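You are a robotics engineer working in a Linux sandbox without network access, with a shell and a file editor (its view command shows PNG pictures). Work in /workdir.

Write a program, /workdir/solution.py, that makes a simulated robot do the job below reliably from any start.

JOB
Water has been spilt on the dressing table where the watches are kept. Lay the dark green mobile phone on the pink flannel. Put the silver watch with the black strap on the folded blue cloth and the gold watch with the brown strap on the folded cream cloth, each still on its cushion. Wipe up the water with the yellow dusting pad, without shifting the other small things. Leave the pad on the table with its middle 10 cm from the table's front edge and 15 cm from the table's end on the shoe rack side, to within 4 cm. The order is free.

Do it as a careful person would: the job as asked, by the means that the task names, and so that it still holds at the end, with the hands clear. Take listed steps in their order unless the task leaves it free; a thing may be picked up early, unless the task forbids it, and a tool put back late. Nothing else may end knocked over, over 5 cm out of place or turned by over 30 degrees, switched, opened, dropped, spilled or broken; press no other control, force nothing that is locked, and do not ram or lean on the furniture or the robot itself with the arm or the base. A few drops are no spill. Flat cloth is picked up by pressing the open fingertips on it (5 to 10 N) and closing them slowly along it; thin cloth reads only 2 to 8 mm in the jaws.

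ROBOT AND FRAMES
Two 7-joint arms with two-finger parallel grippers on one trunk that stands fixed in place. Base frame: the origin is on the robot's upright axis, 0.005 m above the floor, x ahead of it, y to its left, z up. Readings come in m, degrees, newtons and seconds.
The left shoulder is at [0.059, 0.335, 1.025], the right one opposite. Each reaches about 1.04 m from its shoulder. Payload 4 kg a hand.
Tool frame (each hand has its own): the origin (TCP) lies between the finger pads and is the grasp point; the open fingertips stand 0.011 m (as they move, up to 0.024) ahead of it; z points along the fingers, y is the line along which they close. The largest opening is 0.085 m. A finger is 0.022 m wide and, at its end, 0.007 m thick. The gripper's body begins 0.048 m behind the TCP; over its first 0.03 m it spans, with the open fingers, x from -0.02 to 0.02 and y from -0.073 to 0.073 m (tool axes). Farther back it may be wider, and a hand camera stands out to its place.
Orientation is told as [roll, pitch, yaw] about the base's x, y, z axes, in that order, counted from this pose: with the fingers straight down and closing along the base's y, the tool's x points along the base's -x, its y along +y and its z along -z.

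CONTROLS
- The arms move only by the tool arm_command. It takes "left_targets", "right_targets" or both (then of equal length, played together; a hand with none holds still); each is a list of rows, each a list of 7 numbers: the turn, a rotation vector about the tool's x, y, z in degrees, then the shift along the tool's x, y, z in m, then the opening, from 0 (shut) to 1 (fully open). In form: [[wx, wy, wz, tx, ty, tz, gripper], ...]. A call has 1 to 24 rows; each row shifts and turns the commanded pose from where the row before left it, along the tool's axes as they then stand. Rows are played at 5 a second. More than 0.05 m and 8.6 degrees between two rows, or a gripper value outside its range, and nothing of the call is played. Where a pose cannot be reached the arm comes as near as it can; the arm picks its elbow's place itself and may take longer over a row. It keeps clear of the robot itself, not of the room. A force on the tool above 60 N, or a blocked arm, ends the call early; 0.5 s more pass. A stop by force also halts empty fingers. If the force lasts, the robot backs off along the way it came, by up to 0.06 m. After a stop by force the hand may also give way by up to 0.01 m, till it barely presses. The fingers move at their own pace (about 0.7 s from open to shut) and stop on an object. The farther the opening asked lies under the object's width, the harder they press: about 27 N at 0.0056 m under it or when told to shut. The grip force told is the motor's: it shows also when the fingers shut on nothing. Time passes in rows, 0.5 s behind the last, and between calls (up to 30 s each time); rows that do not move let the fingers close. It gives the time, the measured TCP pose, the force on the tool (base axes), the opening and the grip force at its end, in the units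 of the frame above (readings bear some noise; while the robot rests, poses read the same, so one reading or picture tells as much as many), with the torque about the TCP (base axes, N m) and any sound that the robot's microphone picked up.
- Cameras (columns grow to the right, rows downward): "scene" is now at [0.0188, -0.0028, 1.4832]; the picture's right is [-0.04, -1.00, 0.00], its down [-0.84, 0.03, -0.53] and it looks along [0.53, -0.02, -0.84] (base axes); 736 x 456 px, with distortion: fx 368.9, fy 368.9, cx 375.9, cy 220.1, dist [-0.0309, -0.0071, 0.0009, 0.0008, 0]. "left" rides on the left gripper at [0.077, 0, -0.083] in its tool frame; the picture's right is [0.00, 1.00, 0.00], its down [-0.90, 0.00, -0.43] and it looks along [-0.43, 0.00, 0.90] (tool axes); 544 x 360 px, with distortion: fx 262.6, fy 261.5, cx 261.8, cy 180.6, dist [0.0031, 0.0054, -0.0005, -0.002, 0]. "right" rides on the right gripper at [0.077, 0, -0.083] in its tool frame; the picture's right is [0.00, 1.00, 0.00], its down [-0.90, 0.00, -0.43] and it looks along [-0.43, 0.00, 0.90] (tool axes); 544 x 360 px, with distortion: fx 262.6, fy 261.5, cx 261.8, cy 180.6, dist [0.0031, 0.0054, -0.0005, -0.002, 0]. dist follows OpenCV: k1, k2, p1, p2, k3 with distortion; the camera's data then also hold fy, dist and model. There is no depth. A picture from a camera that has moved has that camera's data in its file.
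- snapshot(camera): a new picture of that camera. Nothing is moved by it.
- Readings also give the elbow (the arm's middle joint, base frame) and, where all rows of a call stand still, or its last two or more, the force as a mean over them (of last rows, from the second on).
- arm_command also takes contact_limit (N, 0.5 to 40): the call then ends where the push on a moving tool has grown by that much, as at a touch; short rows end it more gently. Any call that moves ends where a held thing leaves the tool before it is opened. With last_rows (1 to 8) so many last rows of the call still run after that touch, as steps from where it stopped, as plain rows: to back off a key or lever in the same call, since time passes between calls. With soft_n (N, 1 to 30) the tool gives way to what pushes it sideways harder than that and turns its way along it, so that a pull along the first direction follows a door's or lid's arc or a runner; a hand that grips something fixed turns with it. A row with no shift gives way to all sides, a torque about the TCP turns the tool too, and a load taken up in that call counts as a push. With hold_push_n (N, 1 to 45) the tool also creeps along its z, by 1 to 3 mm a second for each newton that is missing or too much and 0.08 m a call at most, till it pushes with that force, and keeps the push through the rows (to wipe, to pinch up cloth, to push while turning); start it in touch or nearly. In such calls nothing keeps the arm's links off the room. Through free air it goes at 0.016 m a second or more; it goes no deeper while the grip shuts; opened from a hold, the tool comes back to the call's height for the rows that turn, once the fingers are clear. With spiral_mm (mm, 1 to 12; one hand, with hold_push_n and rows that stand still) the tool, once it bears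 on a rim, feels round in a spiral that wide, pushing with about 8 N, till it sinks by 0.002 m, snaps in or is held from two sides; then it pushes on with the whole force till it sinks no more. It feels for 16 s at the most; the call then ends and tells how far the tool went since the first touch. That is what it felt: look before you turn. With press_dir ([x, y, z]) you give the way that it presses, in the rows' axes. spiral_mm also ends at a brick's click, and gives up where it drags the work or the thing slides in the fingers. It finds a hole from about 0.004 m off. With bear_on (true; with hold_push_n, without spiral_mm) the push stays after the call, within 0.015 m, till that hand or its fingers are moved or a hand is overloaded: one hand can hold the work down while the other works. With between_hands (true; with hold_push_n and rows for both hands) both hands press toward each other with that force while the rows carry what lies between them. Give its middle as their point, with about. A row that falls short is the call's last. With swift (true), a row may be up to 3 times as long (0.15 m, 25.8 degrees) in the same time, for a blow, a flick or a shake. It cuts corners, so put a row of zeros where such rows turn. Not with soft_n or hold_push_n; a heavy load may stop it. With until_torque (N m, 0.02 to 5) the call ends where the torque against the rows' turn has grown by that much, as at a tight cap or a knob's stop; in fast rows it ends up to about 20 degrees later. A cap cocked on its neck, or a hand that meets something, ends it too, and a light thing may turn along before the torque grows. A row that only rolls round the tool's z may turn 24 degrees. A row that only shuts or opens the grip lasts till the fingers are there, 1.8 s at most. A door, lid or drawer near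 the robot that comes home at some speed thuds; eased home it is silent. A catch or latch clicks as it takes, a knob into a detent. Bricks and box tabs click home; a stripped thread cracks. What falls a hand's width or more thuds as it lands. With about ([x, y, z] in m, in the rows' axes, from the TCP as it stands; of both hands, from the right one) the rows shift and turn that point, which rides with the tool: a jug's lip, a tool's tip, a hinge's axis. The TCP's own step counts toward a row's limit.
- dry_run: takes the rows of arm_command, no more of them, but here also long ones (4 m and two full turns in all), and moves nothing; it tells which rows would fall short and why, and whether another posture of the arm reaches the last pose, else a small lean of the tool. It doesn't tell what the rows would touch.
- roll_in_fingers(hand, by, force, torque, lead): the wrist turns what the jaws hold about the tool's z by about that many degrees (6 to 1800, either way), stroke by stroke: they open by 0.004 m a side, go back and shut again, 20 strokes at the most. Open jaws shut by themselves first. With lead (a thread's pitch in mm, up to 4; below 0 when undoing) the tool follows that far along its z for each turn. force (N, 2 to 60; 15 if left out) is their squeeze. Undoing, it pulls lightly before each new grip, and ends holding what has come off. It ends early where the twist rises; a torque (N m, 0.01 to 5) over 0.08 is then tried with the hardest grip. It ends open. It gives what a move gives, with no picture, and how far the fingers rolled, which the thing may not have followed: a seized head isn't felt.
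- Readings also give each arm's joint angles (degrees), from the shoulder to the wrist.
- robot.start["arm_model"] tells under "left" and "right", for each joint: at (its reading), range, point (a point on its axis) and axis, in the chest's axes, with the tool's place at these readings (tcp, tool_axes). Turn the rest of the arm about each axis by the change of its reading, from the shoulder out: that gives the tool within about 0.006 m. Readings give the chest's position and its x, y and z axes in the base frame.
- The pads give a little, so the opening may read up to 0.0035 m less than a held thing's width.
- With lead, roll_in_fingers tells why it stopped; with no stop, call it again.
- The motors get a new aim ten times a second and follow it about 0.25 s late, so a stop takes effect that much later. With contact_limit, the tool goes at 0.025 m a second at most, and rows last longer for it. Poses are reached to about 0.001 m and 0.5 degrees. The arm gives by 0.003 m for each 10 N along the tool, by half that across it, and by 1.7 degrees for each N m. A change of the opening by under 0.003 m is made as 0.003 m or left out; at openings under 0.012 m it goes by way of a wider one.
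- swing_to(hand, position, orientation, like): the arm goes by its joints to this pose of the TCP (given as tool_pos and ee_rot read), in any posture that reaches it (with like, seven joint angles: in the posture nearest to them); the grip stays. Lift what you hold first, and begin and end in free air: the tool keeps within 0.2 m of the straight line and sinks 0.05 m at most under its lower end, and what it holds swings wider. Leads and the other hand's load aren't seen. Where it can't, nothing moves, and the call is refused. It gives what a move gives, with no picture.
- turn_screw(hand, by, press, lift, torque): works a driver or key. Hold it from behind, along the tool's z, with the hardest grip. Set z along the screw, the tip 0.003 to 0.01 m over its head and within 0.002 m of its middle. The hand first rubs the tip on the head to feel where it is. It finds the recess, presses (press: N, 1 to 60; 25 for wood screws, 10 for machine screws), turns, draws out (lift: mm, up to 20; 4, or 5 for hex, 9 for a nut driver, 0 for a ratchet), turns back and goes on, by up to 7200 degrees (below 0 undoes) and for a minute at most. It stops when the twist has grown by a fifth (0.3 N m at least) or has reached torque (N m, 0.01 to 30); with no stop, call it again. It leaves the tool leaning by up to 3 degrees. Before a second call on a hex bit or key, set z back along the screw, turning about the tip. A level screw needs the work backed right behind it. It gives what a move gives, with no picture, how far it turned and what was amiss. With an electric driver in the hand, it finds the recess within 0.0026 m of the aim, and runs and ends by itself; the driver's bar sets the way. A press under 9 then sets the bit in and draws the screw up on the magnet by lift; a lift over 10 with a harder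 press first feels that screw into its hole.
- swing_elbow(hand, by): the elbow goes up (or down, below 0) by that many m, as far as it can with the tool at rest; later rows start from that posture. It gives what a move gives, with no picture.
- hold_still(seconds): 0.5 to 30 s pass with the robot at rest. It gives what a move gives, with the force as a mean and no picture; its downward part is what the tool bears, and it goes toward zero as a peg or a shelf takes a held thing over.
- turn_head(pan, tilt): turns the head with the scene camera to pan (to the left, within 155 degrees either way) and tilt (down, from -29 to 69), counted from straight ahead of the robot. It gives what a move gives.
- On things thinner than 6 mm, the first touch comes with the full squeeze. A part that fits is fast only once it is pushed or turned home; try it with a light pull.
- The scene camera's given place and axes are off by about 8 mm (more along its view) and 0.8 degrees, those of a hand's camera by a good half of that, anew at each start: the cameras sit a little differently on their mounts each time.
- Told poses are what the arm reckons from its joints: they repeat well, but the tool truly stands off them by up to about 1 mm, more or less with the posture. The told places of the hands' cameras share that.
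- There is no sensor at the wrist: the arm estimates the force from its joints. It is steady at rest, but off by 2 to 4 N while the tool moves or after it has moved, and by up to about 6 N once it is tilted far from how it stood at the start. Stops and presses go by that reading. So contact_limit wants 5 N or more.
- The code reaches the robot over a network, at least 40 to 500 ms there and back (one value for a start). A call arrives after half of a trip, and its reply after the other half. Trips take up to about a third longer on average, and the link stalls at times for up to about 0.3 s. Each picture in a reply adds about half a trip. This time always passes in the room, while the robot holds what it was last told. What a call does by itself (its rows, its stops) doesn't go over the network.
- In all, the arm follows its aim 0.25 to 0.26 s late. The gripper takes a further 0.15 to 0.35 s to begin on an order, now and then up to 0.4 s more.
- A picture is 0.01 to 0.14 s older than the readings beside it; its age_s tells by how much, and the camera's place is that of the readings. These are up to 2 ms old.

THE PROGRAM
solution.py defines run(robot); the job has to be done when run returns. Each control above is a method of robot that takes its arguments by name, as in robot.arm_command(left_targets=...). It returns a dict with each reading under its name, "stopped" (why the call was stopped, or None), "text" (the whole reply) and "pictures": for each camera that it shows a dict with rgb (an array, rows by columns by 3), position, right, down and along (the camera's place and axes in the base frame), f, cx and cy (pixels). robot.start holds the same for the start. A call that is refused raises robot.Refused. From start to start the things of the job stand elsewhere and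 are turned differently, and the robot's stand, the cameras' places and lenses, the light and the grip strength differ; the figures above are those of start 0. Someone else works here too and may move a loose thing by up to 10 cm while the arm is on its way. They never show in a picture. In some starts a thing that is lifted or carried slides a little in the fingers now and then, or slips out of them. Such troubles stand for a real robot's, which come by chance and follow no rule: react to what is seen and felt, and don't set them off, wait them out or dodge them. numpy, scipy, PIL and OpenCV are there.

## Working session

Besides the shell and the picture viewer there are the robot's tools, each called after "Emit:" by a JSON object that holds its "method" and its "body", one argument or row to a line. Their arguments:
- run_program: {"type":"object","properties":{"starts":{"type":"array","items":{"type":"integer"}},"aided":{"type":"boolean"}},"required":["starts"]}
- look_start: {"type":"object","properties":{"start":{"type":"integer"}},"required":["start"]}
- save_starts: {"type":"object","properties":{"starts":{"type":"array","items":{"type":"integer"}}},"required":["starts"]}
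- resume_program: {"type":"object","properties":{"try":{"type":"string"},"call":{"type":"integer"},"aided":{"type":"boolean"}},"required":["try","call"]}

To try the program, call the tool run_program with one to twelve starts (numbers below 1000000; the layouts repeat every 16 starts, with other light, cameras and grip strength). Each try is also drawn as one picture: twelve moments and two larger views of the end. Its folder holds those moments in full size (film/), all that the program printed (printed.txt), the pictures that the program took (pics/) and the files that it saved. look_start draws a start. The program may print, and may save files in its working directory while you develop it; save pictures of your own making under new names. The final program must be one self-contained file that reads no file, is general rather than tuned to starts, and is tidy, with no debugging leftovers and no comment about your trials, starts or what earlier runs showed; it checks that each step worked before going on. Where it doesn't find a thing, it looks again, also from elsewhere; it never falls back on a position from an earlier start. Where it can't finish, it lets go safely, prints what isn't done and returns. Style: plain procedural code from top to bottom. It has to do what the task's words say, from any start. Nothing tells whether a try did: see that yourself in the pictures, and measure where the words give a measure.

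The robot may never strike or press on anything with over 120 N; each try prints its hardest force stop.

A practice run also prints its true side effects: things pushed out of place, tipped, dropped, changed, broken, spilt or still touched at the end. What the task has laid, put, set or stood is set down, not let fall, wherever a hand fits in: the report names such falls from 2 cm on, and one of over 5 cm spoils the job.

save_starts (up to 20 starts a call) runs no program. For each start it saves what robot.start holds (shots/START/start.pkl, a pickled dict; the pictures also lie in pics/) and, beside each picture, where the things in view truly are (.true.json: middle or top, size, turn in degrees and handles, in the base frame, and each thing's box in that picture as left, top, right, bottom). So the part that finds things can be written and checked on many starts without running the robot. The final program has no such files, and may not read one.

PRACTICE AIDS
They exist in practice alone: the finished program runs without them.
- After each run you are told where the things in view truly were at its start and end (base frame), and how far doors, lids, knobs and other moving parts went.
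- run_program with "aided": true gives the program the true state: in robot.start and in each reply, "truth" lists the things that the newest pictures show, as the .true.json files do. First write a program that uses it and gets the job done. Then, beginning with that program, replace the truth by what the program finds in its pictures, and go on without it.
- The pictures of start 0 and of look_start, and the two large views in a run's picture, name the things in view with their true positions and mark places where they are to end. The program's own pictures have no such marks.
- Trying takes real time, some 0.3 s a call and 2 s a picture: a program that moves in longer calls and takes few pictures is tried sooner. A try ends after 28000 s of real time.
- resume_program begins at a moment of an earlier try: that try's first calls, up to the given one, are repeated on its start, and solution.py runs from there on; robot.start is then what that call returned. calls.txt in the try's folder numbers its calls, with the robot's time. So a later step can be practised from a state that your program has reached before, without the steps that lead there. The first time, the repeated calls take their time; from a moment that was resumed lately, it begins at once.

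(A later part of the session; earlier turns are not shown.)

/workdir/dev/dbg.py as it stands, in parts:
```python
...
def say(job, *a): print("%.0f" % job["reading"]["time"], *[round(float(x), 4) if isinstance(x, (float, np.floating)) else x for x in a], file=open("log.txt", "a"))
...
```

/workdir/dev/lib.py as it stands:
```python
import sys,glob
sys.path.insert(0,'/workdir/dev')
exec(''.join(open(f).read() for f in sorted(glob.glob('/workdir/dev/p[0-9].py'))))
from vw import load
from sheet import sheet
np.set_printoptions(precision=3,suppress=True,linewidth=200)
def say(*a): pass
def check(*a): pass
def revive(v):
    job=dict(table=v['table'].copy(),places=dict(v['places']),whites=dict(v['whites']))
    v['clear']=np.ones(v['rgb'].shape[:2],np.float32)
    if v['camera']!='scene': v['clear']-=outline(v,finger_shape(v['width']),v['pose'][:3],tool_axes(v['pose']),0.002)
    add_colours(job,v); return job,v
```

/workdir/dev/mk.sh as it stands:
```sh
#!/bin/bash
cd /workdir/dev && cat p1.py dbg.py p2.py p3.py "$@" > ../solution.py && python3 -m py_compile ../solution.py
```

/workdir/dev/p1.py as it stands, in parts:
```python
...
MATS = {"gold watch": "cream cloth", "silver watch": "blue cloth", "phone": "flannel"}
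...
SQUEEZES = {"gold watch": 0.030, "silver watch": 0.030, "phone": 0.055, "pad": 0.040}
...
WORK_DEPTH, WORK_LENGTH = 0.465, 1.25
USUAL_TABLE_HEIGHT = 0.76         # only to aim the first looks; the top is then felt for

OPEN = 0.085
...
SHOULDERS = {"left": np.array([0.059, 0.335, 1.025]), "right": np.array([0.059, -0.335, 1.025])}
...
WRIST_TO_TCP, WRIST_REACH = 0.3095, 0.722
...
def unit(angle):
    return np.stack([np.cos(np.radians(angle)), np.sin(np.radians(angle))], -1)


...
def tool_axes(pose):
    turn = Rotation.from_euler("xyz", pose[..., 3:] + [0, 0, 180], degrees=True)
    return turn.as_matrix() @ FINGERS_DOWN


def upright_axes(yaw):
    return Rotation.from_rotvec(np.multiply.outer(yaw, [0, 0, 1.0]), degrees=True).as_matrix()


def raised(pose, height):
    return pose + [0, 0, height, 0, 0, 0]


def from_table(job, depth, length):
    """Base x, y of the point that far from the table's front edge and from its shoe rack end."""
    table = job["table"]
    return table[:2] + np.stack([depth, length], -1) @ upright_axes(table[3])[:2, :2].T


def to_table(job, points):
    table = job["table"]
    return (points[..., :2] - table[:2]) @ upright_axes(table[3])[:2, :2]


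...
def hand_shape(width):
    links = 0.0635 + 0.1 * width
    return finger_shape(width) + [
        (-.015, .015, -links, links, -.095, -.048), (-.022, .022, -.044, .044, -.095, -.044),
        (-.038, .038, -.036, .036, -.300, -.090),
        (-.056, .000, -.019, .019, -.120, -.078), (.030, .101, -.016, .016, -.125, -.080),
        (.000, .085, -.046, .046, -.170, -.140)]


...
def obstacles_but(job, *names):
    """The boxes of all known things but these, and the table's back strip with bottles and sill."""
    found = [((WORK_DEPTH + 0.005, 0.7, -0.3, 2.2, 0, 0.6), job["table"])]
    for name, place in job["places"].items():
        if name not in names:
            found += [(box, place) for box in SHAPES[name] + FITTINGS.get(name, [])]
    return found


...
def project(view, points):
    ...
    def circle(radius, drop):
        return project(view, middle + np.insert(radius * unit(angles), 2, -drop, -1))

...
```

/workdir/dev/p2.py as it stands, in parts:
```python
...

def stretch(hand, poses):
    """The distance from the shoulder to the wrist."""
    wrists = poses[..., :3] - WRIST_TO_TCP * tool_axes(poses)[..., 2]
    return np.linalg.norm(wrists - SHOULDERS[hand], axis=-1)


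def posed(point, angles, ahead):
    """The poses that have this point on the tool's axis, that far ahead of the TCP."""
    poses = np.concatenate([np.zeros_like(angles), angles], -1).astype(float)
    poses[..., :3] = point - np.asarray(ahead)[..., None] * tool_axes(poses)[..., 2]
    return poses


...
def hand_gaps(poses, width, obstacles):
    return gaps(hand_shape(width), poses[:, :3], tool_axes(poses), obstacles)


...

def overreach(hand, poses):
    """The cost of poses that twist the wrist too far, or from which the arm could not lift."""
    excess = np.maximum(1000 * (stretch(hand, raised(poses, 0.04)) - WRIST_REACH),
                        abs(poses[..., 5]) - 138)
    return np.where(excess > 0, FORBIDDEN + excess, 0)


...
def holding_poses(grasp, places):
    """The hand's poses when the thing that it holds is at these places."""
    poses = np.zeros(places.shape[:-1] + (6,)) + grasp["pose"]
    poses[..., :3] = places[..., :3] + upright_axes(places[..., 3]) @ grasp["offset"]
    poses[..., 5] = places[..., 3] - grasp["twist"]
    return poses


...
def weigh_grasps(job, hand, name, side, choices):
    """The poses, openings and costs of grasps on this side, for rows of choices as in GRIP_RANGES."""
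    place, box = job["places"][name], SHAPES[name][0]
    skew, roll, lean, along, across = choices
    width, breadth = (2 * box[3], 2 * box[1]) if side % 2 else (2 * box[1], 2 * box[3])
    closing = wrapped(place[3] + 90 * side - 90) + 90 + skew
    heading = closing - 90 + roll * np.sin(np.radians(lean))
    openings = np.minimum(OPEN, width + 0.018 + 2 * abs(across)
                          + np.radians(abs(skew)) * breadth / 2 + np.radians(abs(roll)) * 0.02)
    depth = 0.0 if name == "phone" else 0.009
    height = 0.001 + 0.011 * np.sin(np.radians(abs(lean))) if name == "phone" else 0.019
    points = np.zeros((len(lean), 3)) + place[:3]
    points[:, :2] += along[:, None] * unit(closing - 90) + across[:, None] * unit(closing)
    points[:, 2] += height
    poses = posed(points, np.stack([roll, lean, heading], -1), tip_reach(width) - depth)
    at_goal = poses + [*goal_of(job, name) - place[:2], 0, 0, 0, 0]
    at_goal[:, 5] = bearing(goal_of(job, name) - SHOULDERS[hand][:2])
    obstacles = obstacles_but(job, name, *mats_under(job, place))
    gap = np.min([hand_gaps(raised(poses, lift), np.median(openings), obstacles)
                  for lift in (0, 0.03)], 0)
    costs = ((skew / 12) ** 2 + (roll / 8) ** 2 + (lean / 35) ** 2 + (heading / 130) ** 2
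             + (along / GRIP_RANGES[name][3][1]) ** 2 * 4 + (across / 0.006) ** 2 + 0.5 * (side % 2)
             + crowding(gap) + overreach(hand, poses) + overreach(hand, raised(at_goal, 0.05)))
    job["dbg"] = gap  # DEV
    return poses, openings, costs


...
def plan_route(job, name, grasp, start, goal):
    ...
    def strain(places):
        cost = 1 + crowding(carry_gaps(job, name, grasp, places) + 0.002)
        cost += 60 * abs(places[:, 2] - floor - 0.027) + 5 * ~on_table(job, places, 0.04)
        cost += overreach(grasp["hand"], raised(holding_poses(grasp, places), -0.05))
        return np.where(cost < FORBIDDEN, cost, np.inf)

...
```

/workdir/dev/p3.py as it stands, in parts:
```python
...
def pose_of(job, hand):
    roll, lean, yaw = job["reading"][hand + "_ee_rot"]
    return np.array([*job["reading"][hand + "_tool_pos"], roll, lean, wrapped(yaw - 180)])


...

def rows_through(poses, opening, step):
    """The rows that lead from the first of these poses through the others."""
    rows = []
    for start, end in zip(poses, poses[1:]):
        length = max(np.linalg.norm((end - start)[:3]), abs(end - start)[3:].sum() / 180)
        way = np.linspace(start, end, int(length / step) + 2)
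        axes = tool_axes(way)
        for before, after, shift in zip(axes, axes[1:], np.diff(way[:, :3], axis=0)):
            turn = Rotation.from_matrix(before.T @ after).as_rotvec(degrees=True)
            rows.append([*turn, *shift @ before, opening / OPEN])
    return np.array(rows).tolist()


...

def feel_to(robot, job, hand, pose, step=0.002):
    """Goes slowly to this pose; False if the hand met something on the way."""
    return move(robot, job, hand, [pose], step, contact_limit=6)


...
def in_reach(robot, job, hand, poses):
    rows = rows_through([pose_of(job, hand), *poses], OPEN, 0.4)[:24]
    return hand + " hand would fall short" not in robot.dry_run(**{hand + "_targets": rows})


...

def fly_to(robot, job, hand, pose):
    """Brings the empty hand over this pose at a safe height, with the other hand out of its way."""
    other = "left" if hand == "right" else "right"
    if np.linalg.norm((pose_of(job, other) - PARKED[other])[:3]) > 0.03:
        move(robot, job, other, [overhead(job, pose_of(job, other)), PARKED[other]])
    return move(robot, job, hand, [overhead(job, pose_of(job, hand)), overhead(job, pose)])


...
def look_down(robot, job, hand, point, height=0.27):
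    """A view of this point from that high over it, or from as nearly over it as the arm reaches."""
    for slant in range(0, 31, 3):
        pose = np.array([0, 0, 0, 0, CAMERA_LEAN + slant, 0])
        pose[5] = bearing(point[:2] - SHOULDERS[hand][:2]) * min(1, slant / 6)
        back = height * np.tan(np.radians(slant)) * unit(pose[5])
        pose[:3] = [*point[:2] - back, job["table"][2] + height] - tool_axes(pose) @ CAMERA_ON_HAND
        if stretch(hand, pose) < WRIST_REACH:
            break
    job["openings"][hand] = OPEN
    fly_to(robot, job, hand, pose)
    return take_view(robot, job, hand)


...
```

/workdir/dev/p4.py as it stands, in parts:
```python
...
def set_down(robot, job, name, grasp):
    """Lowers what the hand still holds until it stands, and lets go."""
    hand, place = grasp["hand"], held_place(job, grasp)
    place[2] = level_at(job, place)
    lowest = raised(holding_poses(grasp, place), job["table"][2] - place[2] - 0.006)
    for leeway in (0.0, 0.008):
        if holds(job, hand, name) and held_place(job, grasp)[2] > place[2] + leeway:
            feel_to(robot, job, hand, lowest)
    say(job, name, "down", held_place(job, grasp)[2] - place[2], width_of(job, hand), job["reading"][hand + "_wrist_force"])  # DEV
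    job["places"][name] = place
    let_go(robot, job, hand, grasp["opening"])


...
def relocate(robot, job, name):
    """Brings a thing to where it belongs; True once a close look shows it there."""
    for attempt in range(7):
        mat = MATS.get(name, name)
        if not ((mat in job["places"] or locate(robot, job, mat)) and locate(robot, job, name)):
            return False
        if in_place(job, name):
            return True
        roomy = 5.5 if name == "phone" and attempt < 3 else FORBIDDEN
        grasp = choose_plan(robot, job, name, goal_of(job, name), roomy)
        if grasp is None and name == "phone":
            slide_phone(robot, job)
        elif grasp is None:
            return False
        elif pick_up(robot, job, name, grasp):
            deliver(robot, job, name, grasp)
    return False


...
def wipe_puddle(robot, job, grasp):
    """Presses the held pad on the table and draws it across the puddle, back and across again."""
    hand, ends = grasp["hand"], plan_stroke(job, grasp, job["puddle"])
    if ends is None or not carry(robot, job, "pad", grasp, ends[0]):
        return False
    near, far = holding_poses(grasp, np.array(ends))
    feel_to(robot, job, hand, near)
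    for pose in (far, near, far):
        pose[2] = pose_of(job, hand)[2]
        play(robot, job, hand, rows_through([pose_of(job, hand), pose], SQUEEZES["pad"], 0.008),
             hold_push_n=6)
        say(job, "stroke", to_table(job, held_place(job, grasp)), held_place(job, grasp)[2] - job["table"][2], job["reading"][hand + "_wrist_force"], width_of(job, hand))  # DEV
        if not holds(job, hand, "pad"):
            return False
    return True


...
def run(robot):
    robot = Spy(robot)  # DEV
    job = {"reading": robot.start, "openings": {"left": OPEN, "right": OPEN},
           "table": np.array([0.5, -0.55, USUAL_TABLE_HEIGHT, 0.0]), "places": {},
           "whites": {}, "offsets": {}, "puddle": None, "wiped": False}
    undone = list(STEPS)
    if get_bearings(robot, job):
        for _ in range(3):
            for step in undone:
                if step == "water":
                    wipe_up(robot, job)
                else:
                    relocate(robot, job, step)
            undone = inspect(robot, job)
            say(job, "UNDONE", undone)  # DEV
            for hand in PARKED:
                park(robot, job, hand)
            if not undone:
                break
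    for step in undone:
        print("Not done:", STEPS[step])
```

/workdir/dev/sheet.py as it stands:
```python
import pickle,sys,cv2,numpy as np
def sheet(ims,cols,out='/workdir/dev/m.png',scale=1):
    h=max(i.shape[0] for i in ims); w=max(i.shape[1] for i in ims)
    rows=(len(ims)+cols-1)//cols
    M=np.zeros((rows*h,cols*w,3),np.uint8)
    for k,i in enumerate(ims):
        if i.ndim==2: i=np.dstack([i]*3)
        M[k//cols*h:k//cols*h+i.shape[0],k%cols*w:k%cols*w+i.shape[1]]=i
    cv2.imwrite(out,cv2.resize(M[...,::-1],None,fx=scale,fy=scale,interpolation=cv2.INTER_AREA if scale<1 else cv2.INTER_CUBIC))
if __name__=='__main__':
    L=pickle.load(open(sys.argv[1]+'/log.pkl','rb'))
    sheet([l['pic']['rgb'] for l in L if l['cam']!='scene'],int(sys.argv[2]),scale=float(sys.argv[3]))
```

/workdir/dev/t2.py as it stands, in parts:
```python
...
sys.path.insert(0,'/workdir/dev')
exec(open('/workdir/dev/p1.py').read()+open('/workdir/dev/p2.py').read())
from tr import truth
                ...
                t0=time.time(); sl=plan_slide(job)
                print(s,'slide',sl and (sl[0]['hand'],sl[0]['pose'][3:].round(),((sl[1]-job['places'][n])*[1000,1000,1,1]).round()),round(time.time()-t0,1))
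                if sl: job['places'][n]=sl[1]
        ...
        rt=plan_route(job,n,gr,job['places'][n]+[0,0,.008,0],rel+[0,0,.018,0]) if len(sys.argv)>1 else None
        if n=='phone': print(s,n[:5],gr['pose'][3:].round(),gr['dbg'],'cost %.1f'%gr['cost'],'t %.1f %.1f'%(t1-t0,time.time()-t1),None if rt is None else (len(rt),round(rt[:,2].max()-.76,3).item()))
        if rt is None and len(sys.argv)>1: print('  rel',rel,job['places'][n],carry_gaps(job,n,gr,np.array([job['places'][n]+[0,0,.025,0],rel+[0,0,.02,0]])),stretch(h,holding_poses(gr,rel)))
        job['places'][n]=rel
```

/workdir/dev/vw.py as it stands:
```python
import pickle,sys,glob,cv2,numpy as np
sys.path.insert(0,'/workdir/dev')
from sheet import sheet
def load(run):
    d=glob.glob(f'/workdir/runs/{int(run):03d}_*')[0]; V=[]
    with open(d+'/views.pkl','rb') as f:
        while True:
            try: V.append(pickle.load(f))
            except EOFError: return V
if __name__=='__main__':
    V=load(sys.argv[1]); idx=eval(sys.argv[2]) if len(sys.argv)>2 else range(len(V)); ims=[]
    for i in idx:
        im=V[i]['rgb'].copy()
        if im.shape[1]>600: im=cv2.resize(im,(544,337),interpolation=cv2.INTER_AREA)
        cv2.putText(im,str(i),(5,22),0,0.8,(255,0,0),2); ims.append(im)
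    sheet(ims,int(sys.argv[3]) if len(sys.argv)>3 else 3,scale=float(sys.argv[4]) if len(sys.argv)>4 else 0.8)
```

```bash
cd /workdir; for d in $(ls -d runs/* | tail -4); do echo == $d; grep -vE '^[0-9]+ (v[0-9]+|route|offset)|changed by as much' $d/log.txt | cut -c1-130 | sed 's/  */ /g; s/array//'; done
```

```text
== runs/011_start1
49 table 0.7684 0.7683 [-1.3, -1.0, 7.3] [0.768]
52 short [0. 0.001 0.004 0. 0.1 0. ]
65 gold watch grasp [ -1. -3. -76.] (1, ([-2., -1., -3., -0., -0.]), 19) 0.9 [ 0.543 0.495 0.78 -38.435]
85 gold watch shut 0.0527 23.9 [0.8, 1.0, 0.0]
98 gold watch down -0.0068 0.0524 [-0.8, -0.2, -1.6]
109 silver watch grasp [ 0. 10. 19.] (2, ([-1., 0., 10., -0., 0.]), 20) 0.1 [ 0.561 0.306 0.78 -69.254]
129 silver watch grasp [ 0. -0. 22.] (2, ([-0., 0., -0., 0., 0.]), 26) 0.0 [ 0.561 0.306 0.78 -69.943]
149 silver watch shut 0.0459 23.9 [0.5, 0.4, -0.6]
158 silver watch down -0.01 0.0459 [0.7, 0.5, 3.6]
174 puddle [0.098 0.521] 735
174 pad grasp [ 0. 0. -84.] (0, ([ 1., 0., 0., 0., -0.]), 56) 0.4 [ 0.627 -0.363 0.768 4.279]
192 pad shut 0.0428 7.3 [2.0, 1.0, 2.9]
207 stroke [0.145 0.522] -0.0025 [-5.3, 0.7, 6.6] 0.0428
210 stroke [0.056 0.52 ] -0.0015 [7.6, 0.4, 5.8] 0.0428
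213 stroke [0.142 0.522] -0.003 [-3.4, 0.8, 5.6] 0.0428
222 short [0.001 0.002 0.005 0.2 0.071 0.3 ]
224 pad down 0.0024 0.0425 [2.6, 1.7, 3.3]
250 slide right [ 0. 24. 15.53] [-0.03 0.01 0. 28.15] [ 0.722 -0.138 0.768 43.68 ]
267 short [0.004 0.001 0.001 0. 0.4 0. ]
267 pressed [ 0.004 0. -0.001 0. 0.2 -0.365] [-0.1, -1.1, 6.4]
273 short [0.005 0.002 0. 0.4 0.7 0.285]
273 slid [6.4, 1.1, 9.4]
275 short [0.003 0. 0.009 0.4 1.2 0.2 ]
277 phone grasp [ 0. 39. -62.] (0, ([ 0., 0., 39., -4., 0.]), 19) 1.7 [ 0.879 -0.348 0.774 90. ]
294 phone shut 0.0679 23.2 [0.4, -0.5, -2.0]
305 phone down -0.0001 0.0679 [1.8, -1.6, 0.4]
334 UNDONE []
== runs/011_start14
51 table 0.7605 0.7604 [-2.7, 1.4, 5.8] [0.76]
54 short [0. 0. 0.004 0.1 0. 0. ]
67 stopped: stopped in row 14 (left hand): the arm was blocked (hand on something outside); the comman [ 0.831 0.151 0.931 2.3 
67 gold watch grasp [19. 28. 53.] (1, ([11., 19., 28., 2., 6.]), 8) 13.2 [ 0.631 0.398 0.772 30.652]
67 gold watch grasp [ -20. -24. -127.] (3, ([ 11., -20., -24., -0., -6.]), 7) 14.7 [ 0.631 0.398 0.772 110.937]
72 short [0.003 0.005 0.011 1.3 1.4 0.9 ]
72 silver watch grasp [ -0. 0. -34.] (0, ([ 0., -0., 0., -0., 0.]), 54) 0.1 [ 0.621 0.208 0.772 54.59 ]
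91 silver watch shut 0.0459 29.6 [-0.8, -0.3, 0.1]
99 silver watch down -0.004 0.0459 [0.2, 0.8, 5.9]
114 puddle [0.097 0.521] 731
114 pad grasp [ 0. 0. 86.] (2, ([-1., 0., 0., 0., -0.]), 62) 0.4 [ 0.599 -0.463 0.76 -4.098]
132 pad shut 0.0425 7.4 [-1.3, -0.7, 2.7]
148 stroke [0.146 0.52 ] -0.0016 [-5.2, 1.6, 5.8] 0.0428
151 stroke [0.055 0.521] -0.0025 [4.0, -0.1, 6.2] 0.0428
154 stroke [0.14 0.522] -0.003 [-6.8, -0.5, 6.1] 0.0428
165 pad down 0.0029 0.0425 [0.2, 0.4, 2.9]
192 phone grasp [ 0. 17. -6.] (2, ([ 0., 0., 17., -0., 0.]), 39) 0.2 [ 0.848 -0.484 0.766 -100. ]
207 phone grasp [ 0. 17. -6.] (2, ([ 0., 0., 17., -0., 0.]), 37) 0.2 [ 0.848 -0.484 0.766 -100. ]
222 phone shut 0.0679 29.3 [-0.8, -0.7, 2.0]
227 stopped: stopped in row 7 (right hand): the held thing left the tool; the commanded pose is now the [ 0.711 -0.205 0.804 
227 phone down 0.0238 0.0552 [-0.3, -0.5, -2.4]
232 phone grasp [ 0. 17. -13.] (0, ([ 0., 0., 17., -0., 0.]), 39) 0.2 [ 0.848 -0.484 0.766 80. ]
248 phone shut 0.0685 30.4 [-1.0, -0.9, -1.6]
253 stopped: stopped in row 5 (right hand): the held thing left the tool; the commanded pose is now the [ 0.71 -0.207 0.81 
253 phone down 0.0296 0.0552 [-1.0, -0.4, -1.7]
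259 phone grasp [ 0. 17. -15.] (0, ([ 0., 0., 17., -0., -0.]), 39) 0.2 [ 0.848 -0.484 0.766 80. ]
274 phone shut 0.0685 29.5 [0.1, 0.5, 0.6]
296 phone down 0.0014 0.0679 [-0.7, -0.3, -0.9]
329 UNDONE ['gold watch']
344 stopped: stopped in row 14 (left hand): the force on the tool passed its limit at 60 N (the reading [ 0.834 0.157 0.93 0.3
344 gold watch grasp [19. 27. 53.] (1, ([12., 19., 27., 1., 8.]), 7) 14.7 [ 0.631 0.398 0.772 29.213]
350 stopped: stopped in row 11 (left hand): the arm was blocked (hand on something outside); the comman [ 0.872 0.109 0.939 21.8
356 stopped: stopped in row 12 (left hand): the arm was blocked (hand on something outside); the comman [ 0.833 0.147 0.935 3.2
356 gold watch grasp [20. 25. 53.] (1, ([11., 20., 25., 1., 7.]), 8) 14.2 [ 0.631 0.398 0.772 30.555]
362 stopped: stopped in row 11 (left hand): the arm was blocked (hand on something outside); the comman [ 0.861 0.092 0.95 18. 
368 stopped: stopped in row 11 (left hand): the arm was blocked (hand on something outside); the comman [ 0.836 0.142 0.947 1. 
368 gold watch grasp [19. 27. 52.] (1, ([12., 19., 27., 3., 7.]), 7) 14.7 [ 0.631 0.398 0.772 29.82 ]
373 stopped: stopped in row 11 (left hand): the force on the tool passed its limit at 88 N (the reading [ 0.856 0.094 0.954 14.7
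379 stopped: stopped in row 10 (left hand): the arm was blocked (hand on something outside); the comman [ 0.834 0.144 0.945 1.5
379 gold watch grasp [19. 28. 53.] (1, ([12., 19., 28., 3., 7.]), 8) 14.6 [ 0.631 0.398 0.772 28.724]
385 stopped: stopped in row 11 (left hand): the force on the tool passed its limit at 72 N (the reading [ 0.858 0.098 0.948 15.3
391 stopped: stopped in row 10 (left hand): the arm was blocked (hand on something outside); the comman [ 0.833 0.145 0.945 1.1
391 gold watch grasp [20. 25. 52.] (1, ([11., 20., 25., 1., 7.]), 6) 15.2 [ 0.631 0.398 0.772 30.437]
396 stopped: stopped in row 11 (left hand): the arm was blocked (hand on something outside); the comman [ 0.847 0.099 0.963 14.9
402 stopped: stopped in row 9 (left hand): the arm was blocked (hand on something outside); the command [ 0.834 0.142 0.95 0.9
402 gold watch grasp [19. 26. 53.] (1, ([12., 19., 26., 1., 9.]), 7) 15.0 [ 0.631 0.398 0.772 29.099]
407 stopped: stopped in row 11 (left hand): the force on the tool passed its limit at 90 N (the reading [ 0.863 0.086 0.961 18.1
413 stopped: stopped in row 11 (left hand): the arm was blocked (hand on something outside); the comman [ 0.837 0.136 0.955 0.2
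413 gold watch grasp [19. 27. 53.] (1, ([12., 19., 27., 2., 8.]), 8) 14.5 [ 0.631 0.398 0.772 29.02 ]
418 stopped: stopped in row 11 (left hand): the force on the tool passed its limit at 79 N (the reading [ 0.861 0.094 0.961 16.5
441 UNDONE ['gold watch']
455 stopped: stopped in row 14 (left hand): the force on the tool passed its limit at 62 N (the reading [ 0.833 0.156 0.932 0.4
455 gold watch grasp [19. 27. 53.] (1, ([12., 19., 27., 1., 8.]), 7) 14.7 [ 0.631 0.398 0.772 29.213]
460 short [0.025 0.027 0.011 1.255 4.653 4.113]
461 stopped: stopped in row 2 (left hand): the force on the tool passed its limit at 65 N (the readings [ 0.876 0.107 0.939 21.7
466 stopped: stopped in row 12 (left hand): the arm was blocked (hand on something outside); the comman [ 0.829 0.152 0.931 1.6
466 gold watch grasp [19. 26. 52.] (1, ([12., 19., 26., 1., 8.]), 7) 14.8 [ 0.631 0.398 0.772 29.716]
472 stopped: stopped in row 10 (left hand): the force on the tool passed its limit at 79 N (the reading [ 0.868 0.102 0.931 17.7
477 stopped: stopped in row 10 (left hand): the arm was blocked (hand on something outside); the comman [ 0.829 0.137 0.934 6. 
477 gold watch grasp [19. 27. 56.] (1, ([15., 19., 27., 2., 5.]), 9) 13.1 [ 0.631 0.398 0.772 31.365]
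477 gold watch grasp [ -20. -25. -126.] (3, ([ 14., -20., -25., -0., -4.]), 8) 14.4 [ 0.631 0.398 0.772 108.12 ]
481 short [0.004 0.001 0.001 0.9 3.2 0.9 ]
499 UNDONE ['gold watch']
== runs/011_start2
50 table 0.7603 0.7602 [-2.4, 0.7, 6.9] [0.76]
53 short [0.001 0.001 0.004 0. 0.3 0. ]
64 gold watch grasp [ 16. -12. 87.] (1, ([ 8., 16., -12., 0., 2.]), 17) 6.0 [ 0.55 0.452 0.772 65.322]
64 gold watch grasp [-17. 11. -94.] (3, ([ 7., -17., 11., -1., -3.]), 19) 6.1 [ 0.55 0.452 0.772 131.148]
64 gold watch grasp [-14. 21. -34.] (0, ([-21., -14., 21., 6., -12.]), 4) 19.9 [ 0.55 0.452 0.772 86.055]
64 gold watch grasp [ 14. -19. 137.] (2, ([-30., 14., -19., -4., 12.]), 6) 21.6 [ 0.55 0.452 0.772 14.526]
75 silver watch grasp [ 0. 0. -64.] (1, ([ 0., 0., 0., -0., -0.]), 22) 0.7 [ 0.554 0.235 0.772 -60.428]
94 silver watch shut 0.0521 28.1 [0.0, 1.0, 1.3]
101 silver watch down -0.0087 0.0521 [-0.6, -1.9, 0.7]
116 puddle [0.098 0.52 ] 674
116 pad grasp [ 0. 27. 83.] (2, ([-10., 0., 27., -1., -0.]), 14) 2.8 [ 0.584 -0.433 0.76 4.527]
133 pad shut 0.0424 7.7 [-1.3, -1.0, 3.8]
149 stroke [0.147 0.527] -0.0007 [-6.5, -1.6, 4.7] 0.0424
152 stroke [0.063 0.521] -0.0019 [7.2, 1.0, 9.3] 0.0424
155 stroke [0.138 0.521] -0.0022 [-8.0, -1.2, 7.9] 0.0416
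166 pad down 0.0015 0.0416 [-2.8, 0.8, 1.1]
192 phone grasp [ 0. 15. -102.] (0, ([ 0., 0., 15., -5., 2.]), 12) 3.2 [ 0.837 -0.43 0.766 85. ]
210 phone shut 0.068 28.0 [0.2, 0.7, 0.3]
224 phone down -0.0004 0.068 [-1.2, 0.0, -0.2]
253 UNDONE ['gold watch']
270 gold watch grasp [ 16. -13. 86.] (1, ([ 7., 16., -13., -1., 2.]), 18) 6.0 [ 0.55 0.451 0.772 66.437]
270 gold watch grasp [-17. 13. -96.] (3, ([ 6., -17., 13., 0., -2.]), 17) 6.0 [ 0.55 0.451 0.772 133.046]
270 gold watch grasp [-12. 21. -33.] (0, ([-20., -12., 21., 5., -12.]), 3) 19.6 [ 0.55 0.451 0.772 84.785]
270 gold watch grasp [ 14. -18. 138.] (2, ([-30., 14., -18., -4., 10.]), 5) 21.3 [ 0.55 0.451 0.772 14.204]
296 UNDONE ['gold watch']
313 gold watch grasp [ 16. -12. 86.] (1, ([ 8., 16., -12., -1., 2.]), 19) 6.0 [ 0.55 0.452 0.772 65.923]
313 gold watch grasp [-16. 12. -95.] (3, ([ 6., -16., 12., -0., -3.]), 17) 6.0 [ 0.55 0.452 0.772 132.226]
313 gold watch grasp [-14. 21. -34.] (0, ([-21., -14., 21., 4., -12.]), 4) 19.8 [ 0.55 0.452 0.772 86.253]
313 gold watch grasp [ 14. -18. 138.] (2, ([-30., 14., -18., -4., 10.]), 5) 21.3 [ 0.55 0.452 0.772 14.204]
341 UNDONE ['gold watch']
== runs/011_start8
44 table 0.7682 0.7681 [0.1, -1.3, 5.7] [0.768]
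46 short [0. 0. 0.004 0. 0. 0. ]
58 gold watch grasp [-0. -1. 62.] (2, ([-0., -0., -1., -0., 0.]), 20) 0.2 [ 0.615 0.45 0.78 -29.612]
77 gold watch shut 0.046 41.7 [-0.7, -1.7, 1.4]
87 gold watch down -0.0046 0.046 [-1.5, -1.8, 2.3]
98 silver watch grasp [-15. -1. -88.] (0, ([ -2., -15., -1., 0., -2.]), 19) 4.3 [ 0.611 0.262 0.78 26.893]
104 short [ 0.016 0.015 0.003 7.41 12.247 32.693]
110 short [0.008 0.002 0.002 0.4 3. 0.5 ]
110 silver watch grasp [-15. -2. -89.] (0, ([ -1., -15., -2., 1., -2.]), 19) 4.3 [ 0.611 0.262 0.78 25.935]
116 stopped: stopped in row 13 (left hand): the arm was blocked (hand on something outside); the comman [ 0.82 0.203 0.931 
123 short [0.005 0. 0.002 1. 2.3 1.3 ]
123 silver watch grasp [-15. 1. -88.] (0, ([ -2., -15., 1., 1., -3.]), 16) 4.5 [ 0.611 0.262 0.78 27.065]
130 short [ 0.012 0.016 0.003 5.721 9.382 26.265]
131 stopped: stopped in row 4 (left hand): the arm was blocked (hand on something outside); the command [ 0.829 0.204 0.93 
137 short [0.005 0. 0.001 1.3 2.3 2.3 ]
137 silver watch grasp [-15. -1. -89.] (0, ([ -1., -15., -1., 2., -2.]), 19) 4.4 [ 0.611 0.262 0.78 25.735]
143 stopped: stopped in row 13 (left hand): the arm was blocked (hand on something outside); the comman [ 0.825 0.201 0.93 
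150 silver watch grasp [-15. -2. -88.] (0, ([ -1., -15., -2., -0., -2.]), 19) 4.3 [ 0.611 0.262 0.78 25.241]
156 stopped: stopped in row 11 (left hand): the force on the tool passed its limit at 60 N (the reading [ 0.831 0.187 0.938 -
162 silver watch grasp [-15. -2. -89.] (0, ([ -2., -15., -2., 1., -2.]), 19) 4.3 [ 0.611 0.262 0.78 26.414]
168 stopped: stopped in row 11 (left hand): the force on the tool passed its limit at 60 N (the reading [ 0.83 0.185 0.939 -
174 silver watch grasp [-15. -1. -89.] (0, ([ -3., -15., -1., 1., -2.]), 18) 4.3 [ 0.611 0.262 0.78 27.659]
179 stopped: stopped in row 11 (left hand): the force on the tool passed its limit at 60 N (the reading [ 0.83 0.197 0.931 -
189 puddle [0.1 0.517] 721
189 pad grasp [ 0. 0. 88.] (2, ([-1., 0., 0., -0., 0.]), 73) 0.5 [ 0.6 -0.408 0.768 0.844]
206 pad shut 0.042 7.2 [1.7, -1.4, 3.2]
222 stroke [0.131 0.488] -0.0005 [-1.9, 0.8, 5.2] 0.0424
225 stroke [0.07 0.543] -0.0013 [3.7, -3.2, 7.1] 0.0424
228 stroke [0.127 0.49 ] -0.0015 [-1.0, 0.8, 6.6] 0.0424
238 short [0.001 0.004 0. 0.1 0.654 0.1 ]
240 pad down 0.0024 0.042 [1.5, -0.5, 3.5]
269 phone grasp [ 0. 16. -1.] (2, ([ 0., 0., 16., -2., -0.]), 19) 0.3 [ 0.851 -0.424 0.774 -95. ]
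269 slide left [ 0. 48. -90.723] [-0.003 -0.001 0. 0.26 ] [ 0.773 -0.044 0.768 -90.463]
289 phone grasp [ 0. 16. -1.] (2, ([ 0., 0., 16., -2., -0.]), 19) 0.3 [ 0.851 -0.424 0.774 -95. ]
306 phone shut 0.068 41.6 [1.9, -1.6, -0.3]
332 phone down -0.0011 0.068 [-0.7, -0.4, 1.3]
364 UNDONE ['silver watch']
382 silver watch grasp [-15. -0. -89.] (0, ([ -3., -15., -0., 1., -2.]), 17) 4.4 [ 0.612 0.259 0.78 27.668]
388 short [ 0.009 0.014 0.004 4.965 11.036 25.368]
395 short [0.01 0.023 0.001 5.3 3.9 1.3 ]
395 silver watch grasp [-15. -2. -89.] (0, ([ -2., -15., -2., 1., -2.]), 20) 4.4 [ 0.612 0.259 0.78 26.003]
395 silver watch grasp [16. 8. 86.] (2, ([-9., 16., 8., -0., 2.]), 19) 5.1 [ 0.612 0.259 0.78 -33.584]
416 silver watch shut 0.0504 41.2 [-0.3, -1.7, 2.2]
423 silver watch down 0.0013 0.0497 [-0.5, -0.1, 5.5]
453 UNDONE []
```

```bash
cd /workdir && grep -hE 'blocked|limit' runs/011_start8/log.txt | sed 's/stopped.*hand).\{55\}//' | head -4;  grep -hE 'blocked|limit' runs/011_start14/log.txt | sed 's/stopped.*hand).\{55\}//' | head -4; ls runs/011_start14/film; python3 - <<'E'
import cv2,glob,sys
sys.path.insert(0,'/workdir/dev')
from sheet import sheet
F=sorted(glob.glob('/workdir/runs/011_start14/film/*')); G=sorted(glob.glob('/workdir/runs/011_start8/film/*'))
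ims=[cv2.imread(f)[...,::-1] for f in (F[8],F[9],G[3],G[4])]; print(ims[0].shape); sheet(ims,2,scale=750/ims[0].shape[1])
E
```

```text
116 comman [  0.82    0.203   0.931  -7.5    11.4   -55.1  ] [-45.4, 4.3, -9.4]
131 command [  0.829   0.204   0.93   -9.9    11.7   -65.2  ] [-47.7, 5.4, -12.3]
143 comman [  0.825   0.201   0.93   -9.1    11.3   -60.7  ] [-46.1, 8.9, -7.4]
156 eading [  0.831   0.187   0.938 -10.     15.7   -50.2  ] [-0.5, 1.7, 0.7]
67 comman [ 0.831  0.151  0.931  2.3   28.1   -2.1  ] [-0.1, 2.9, -0.8]
344 eading [ 0.834  0.157  0.93   0.3   28.2   -5.7  ] [-3.5, 0.7, -0.8]
350 comman [ 0.872  0.109  0.939 21.8   30.7   58.5  ] [-1.6, 3.8, 0.6]
356 comman [ 0.833  0.147  0.935  3.2   28.8   -2.7  ] [-2.5, 0.6, -2.0]
00_0s.png
01_23s.png
02_51s.png
03_78s.png
04_106s.png
05_140s.png
06_185s.png
07_232s.png
08_293s.png
09_347s.png
10_431s.png
11_510s.png
(400, 640, 3)
```

View /workdir/dev/m.png

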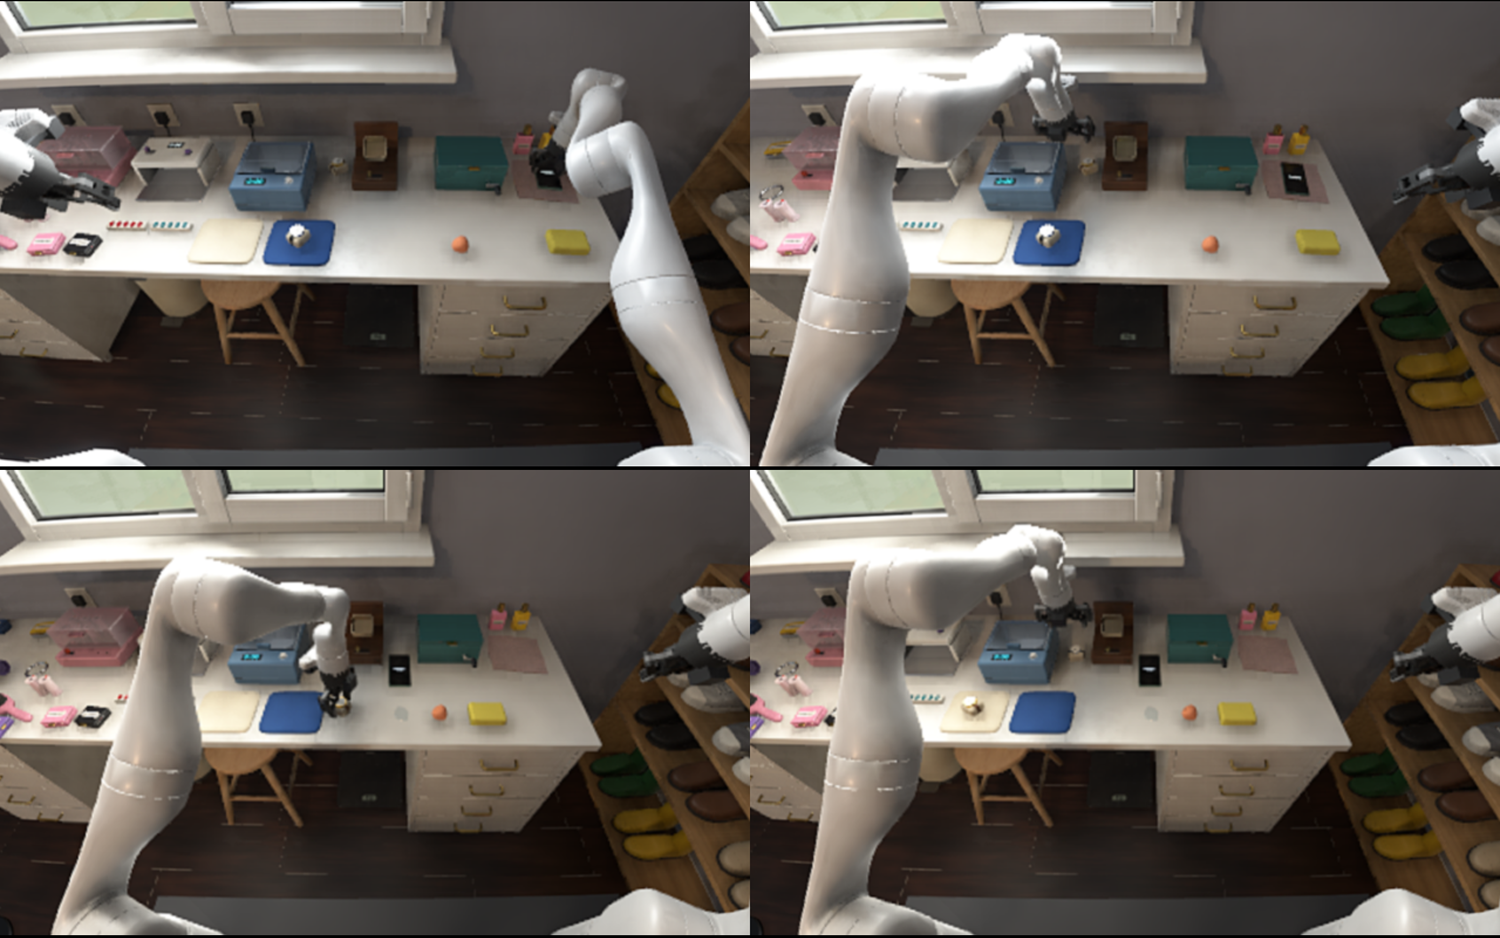

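```bash
cd /workdir && sed -i 's#d=glob.glob(f./workdir/runs/{int(run):03d}_\*.)\[0\]#r,_,s=str(run).partition("_"); d=glob.glob(f"/workdir/runs/{int(r):03d}_start{s or chr(42)}")[0]#' dev/vw.py && python3 - <<'E'
import sys,time; sys.path.insert(0,'/workdir/dev')
from lib import *
for r,P in (('11_8',[[.82,.203,.931,-7.5,11.4,-55.1],[.829,.204,.93,-9.9,11.7,-65.2],[.825,.201,.93,-9.1,11.3,-60.7]]),('11_14',[[.831,.151,.931,2.3,28.1,-2.1],[.872,.109,.939,21.8,30.7,58.5]])):
    V=load(r); job=dict(table=V[-1]['table'])
    for p in np.array(P):
        out=[]
        for b in hand_shape(.07)[-2:]:
            C=np.array(list(itertools.product(b[:2],b[2:4],b[4:])))@tool_axes(p).T+p[:3]; U=to_table(job,C); i=U[:,0].argmax(); out.append((U[i].round(3),round(C[i,2]-job['table'][2],3)))
        print(r,out)
    v=V[0]; im=v['rgb'].copy()
    if r=='11_8':
        im=cv2.resize(im,None,fx=2.5,fy=2.5,interpolation=cv2.INTER_CUBIC)
        for u,h,c in ((.41,.2,(255,0,0)),(.41,.25,(0,255,0)),(.41,.3,(0,0,255)),(.57,0,(255,255,0)),(.57,.25,(255,0,255))):
            for l in np.arange(0,1.3,.1):
                px=project(v,np.array([*from_table(job,u,l),job['table'][2]+h]))*2.5; cv2.circle(im,tuple(px.astype(int)),2,c,-1)
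        sheet([im[:520,350:1550]],1)
E
```

```text
11_8 [(array([0.361, 0.702]), np.float64(0.263)), (array([0.362, 0.737]), np.float64(0.322))]
11_8 [(array([0.354, 0.694]), np.float64(0.262)), (array([0.359, 0.728]), np.float64(0.322))]
11_8 [(array([0.357, 0.694]), np.float64(0.262)), (array([0.361, 0.728]), np.float64(0.321))]
11_14 [(array([0.36 , 0.791]), np.float64(0.288)), (array([0.318, 0.824]), np.float64(0.332))]
11_14 [(array([0.361, 0.779]), np.float64(0.299)), (array([0.342, 0.734]), np.float64(0.348))]
```

View /workdir/dev/m.png

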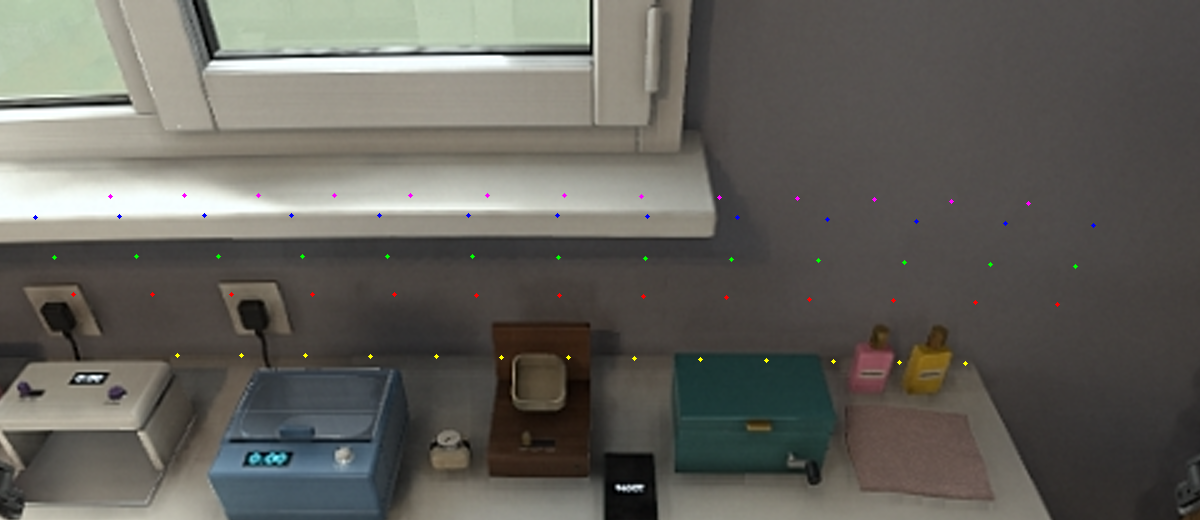

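```bash
cd /workdir && python3 - <<'E'
import re
p='/workdir/dev/p1.py'; s=open(p).read()
s=s.replace('''USUAL_TABLE_HEIGHT =''','''SILL = (0.335, 0.37, 0.255)       # beyond this depth, length and height juts the window sill
USUAL_TABLE_HEIGHT =''',1)
s=s.replace("(-.038, .038, -.036, .036, -.300, -.090)","(-.038, .038, -.036, .036, -.360, -.090)")
s=s.replace("the table's back strip with bottles and sill","the table's back strip with its bottles")
open(p,'w').write(s)

p='/workdir/dev/p2.py'; s=open(p).read()
a=s.index("def stretch"); b=s.index("def posed")
s=s[:a]+'''def too_far(job, hand, poses):
    """By how much these poses lie beyond the arm's reach or come too near the window sill."""
    axes = tool_axes(poses)
    stretch = np.linalg.norm(poses[..., :3] - WRIST_TO_TCP * axes[..., 2] - SHOULDERS[hand], axis=-1)
    edges = np.array([point for box in hand_shape(OPEN)[-6:] for point in itertools.product(
        box[:2], box[2:4], np.linspace(box[4], box[5], int((box[5] - box[4]) / 0.015) + 2))])
    points = poses[..., None, :3] + edges @ axes.swapaxes(-1, -2)
    local = (points - job["table"][:3]) @ upright_axes(job["table"][3])
    return np.maximum(1.2 * (stretch - WRIST_REACH), ((local - SILL) * [1, 3, 3]).min(-1).max(-1))


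def drawn_back(job, hand, poses):
    """The poses, each shifted toward the table's front by as much as it lies too far."""
    way = np.array([*unit(job["table"][3]), 0, 0, 0, 0])
    return poses - np.maximum(0, too_far(job, hand, poses))[..., None] * way


'''+s[b:]
s=s.replace('''def overreach(hand, poses):''','''def overreach(job, hand, poses):''')
s=s.replace('''np.maximum(1000 * (stretch(hand, raised(poses, 0.04)) - WRIST_REACH),
                        abs(poses[..., 5]) - 138)''','''np.maximum(1000 * too_far(job, hand, raised(poses, 0.04)), abs(poses[..., 5]) - 138)''')
s=re.sub(r'(?<!def )overreach\(','overreach(job, ',s)
s=s.replace('''    gap = np.min([hand_gaps(raised(poses, lift), np.median(openings), obstacles)
                  for lift in (0, 0.03)], 0)''','''    stages = poses, raised(poses, 0.03), drawn_back(job, hand, raised(poses, 0.075))
    gap = np.min([hand_gaps(stage, np.median(openings), obstacles) for stage in stages], 0)''')
s=s.replace("raised(holding_poses(grasp, places), -0.05))","raised(holding_poses(grasp, places), -0.06))")
open(p,'w').write(s)

p='/workdir/dev/p3.py'; s=open(p).read()
a=s.index("def rows_through"); b=s.index("def feel_to")
s=s[:a]+'''def rows_through(job, hand, poses, step):
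    """The rows that lead the hand through these poses, within its reach and clear of the sill."""
    way = [pose_of(job, hand)]
    for start, end in zip([*way, *poses], poses):
        length = max(np.linalg.norm((end - start)[:3]), abs(end - start)[3:].sum() / 240)
        way += list(drawn_back(job, hand, np.linspace(start, end, int(length / step) + 2)[1:]))
    rows = []
    for start, end in zip(way, way[1:]):
        parts = np.linspace(start, end, int(np.linalg.norm((end - start)[:3]) / (1.4 * step)) + 2)
        axes = tool_axes(parts)
        for before, after, shift in zip(axes, axes[1:], np.diff(parts[:, :3], axis=0)):
            turn = Rotation.from_matrix(before.T @ after).as_rotvec(degrees=True)
            rows.append([*turn, *shift @ before, job["openings"][hand] / OPEN])
    return np.array(rows).tolist()


def play(robot, job, hand, rows, **options):
    """Plays the rows; False if something stopped them."""
    for first in range(0, len(rows), 24):
        job["reading"] = robot.arm_command(**{hand + "_targets": rows[first:first + 24]}, **options)
        reason = job["reading"]["stopped"]
        if reason:
            say(job, "touch" if "as was asked" in reason else "STOP " + reason[15:75], pose_of(job, hand), job["reading"][hand + "_wrist_force"])  # DEV
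            job["knocks"] += "blocked" in reason or "passed its limit" in reason
            return False
    return True


def move(robot, job, hand, poses, step=0.033, **options):
    """Leads the hand through these poses; False if it was stopped or fell short."""
    if not play(robot, job, hand, rows_through(job, hand, poses, step), **options):
        return False
    miss = abs(pose_of(job, hand) - drawn_back(job, hand, poses[-1]))
    if miss[:3].max() > 0.01 or miss[3:].max() > 3: say(job, "SHORT", miss)  # DEV
    return miss[:3].max() < 0.01 and miss[3:].max() < 3


'''+s[b:]
s=s.replace("rows_through([pose_of(job, hand), *poses], OPEN, 0.4)[:24]","rows_through(job, hand, poses, 0.2)[:24]")
s=s.replace('''    return hand + " hand would fall short" not in robot.dry_run(**{hand + "_targets": rows})''','''    reply = robot.dry_run(**{hand + "_targets": rows})
    if hand + " hand would fall short" in reply: say(job, "DRY", len(rows), reply["text"][:300].replace("\\n", " "))  # DEV
    return hand + " hand would fall short" not in reply''')
s=s.replace("        if stretch(hand, pose) < WRIST_REACH:","        if too_far(job, hand, pose) < 0:")
open(p,'w').write(s)

p='/workdir/dev/p4.py'; s=open(p).read()
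s=s.replace('''    fly_to(robot, job, hand, pose)
    for height in (0.09, 0.035):''','''    if not fly_to(robot, job, hand, pose):
        return None
    for height in (0.09, 0.035):''')
s=s.replace('''        play(robot, job, hand, rows_through([pose_of(job, hand), pose], SQUEEZES["pad"], 0.008),
             hold_push_n=6)''','''        move(robot, job, hand, [pose], 0.008, hold_push_n=6)''')
s=s.replace('''job["table"][2] - place[2] - 0.006)''','''-0.005)''')
s=s.replace('''    for attempt in range(7):
        mat = MATS.get(name, name)
''','''    mat, knocks = MATS.get(name, name), job["knocks"]
    for attempt in range(8):
        if job["knocks"] > knocks:
            return False
''')
s=s.replace('''"wiped": False}''','''"wiped": False, "knocks": 0}''')
open(p,'w').write(s)
p='/workdir/dev/t2.py'; s=open(p).read()
s=s.replace("        if n=='phone': print","        if gr['cost']>4 or rt is None: print").replace("print(s,'slide',sl and","sl or print(s,'slide',sl and").replace(",stretch(h,holding_poses(gr,rel))","")
open(p,'w').write(s)
E
python3 dev/t2.py r
cat > dev/lg.sh <<'E'
#!/bin/bash
# brief log of run number $1
for d in /workdir/runs/$(printf %03d $1)_*; do echo "== $(basename $d) shuts: $(grep -E ' shut ' $d/log.txt | awk '{printf "%s ", substr($2,1,3)}') plans: $(grep -c ' grasp ' $d/log.txt) slides: $(grep -c ' slide ' $d/log.txt)"; grep -E 'STOP|SHORT|DRY|UNDONE' $d/log.txt | sed 's/  */ /g' | cut -c1-${2:-170} | head -${3:-8}; done
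E
chmod +x dev/lg.sh; dev/mk.sh p4.py; grep -hE '^[0-9]+ v[0-9]+ ' runs/011_*/log.txt | grep -oE '[a-z]+\[[- 0-9]+\]/-?[0-9]+' | awk -F'[][/ ]+' '{e=sqrt($2*$2+$3*$3); n[$1]++; if(e>m[$1])m[$1]=e; if(e>10) printf "%s ", $0} END{print ""; for(k in n) printf "%s n=%d max=%d; ",k,n[k],m[k]}'
```

```text
2 gold  [ 17. -10.  87.] (1, array([  9.,  17., -10.,   0.,   3.]), 19) cost 6.4 t 1.2 0.3 (4, 0.03)
8 silve [-16.  -2. -87.] (2, array([ -1., -16.,  -2.,   1.,  -2.]), 19) cost 4.5 t 1.2 0.3 (4, 0.03)
9 silve [ 12. -23. 115.] (3, array([  3.,  12., -23.,  -1.,   1.]), 11) cost 6.7 t 1.1 0.2 (4, 0.03)
14 gold  [ -20.  -25. -125.] (1, array([ 14., -20., -25.,   0.,  -8.]), 9) cost 14.7 t 1.2 0.2 (5, 0.044)
15 phone [ 0. 41. 47.] (0, array([  0.,   0.,  41., -10.,   2.]), 11) cost 5.0 t 0.3 3.8 (6, 0.044)
spon[  3 -10]/5 spon[-1 12]/5 spon[-1 11]/-2 spon[  6 -16]/-2 spon[  2 -10]/2 spon[ 1 12]/-1 spon[ 1 12]/-1 phon[-18  -1]/0 
gold n=62 max=3; pad n=34 max=5; spon n=30 max=17; phon n=51 max=18; flan n=22 max=5; crea n=18 max=4; silv n=71 max=3; blue n=26 max=6; 
```

```bash
cd /workdir && ls runs | tail -5 && grep -c 'drawn_back' solution.py && python3 -m py_compile solution.py && echo ok; grep -n 'phon\[-18' runs/011_*/log.txt | cut -c1-150; grep -n 'spon\[  6 -16' runs/011_*/log.txt | cut -c1-150
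```

```text
010_start7
011_start1
011_start14
011_start2
011_start8
4
ok
runs/011_start8/log.txt:85:278 v26 phon[-18  -1]/0
runs/011_start14/log.txt:30:114 v13 spon[  6 -16]/-2
```

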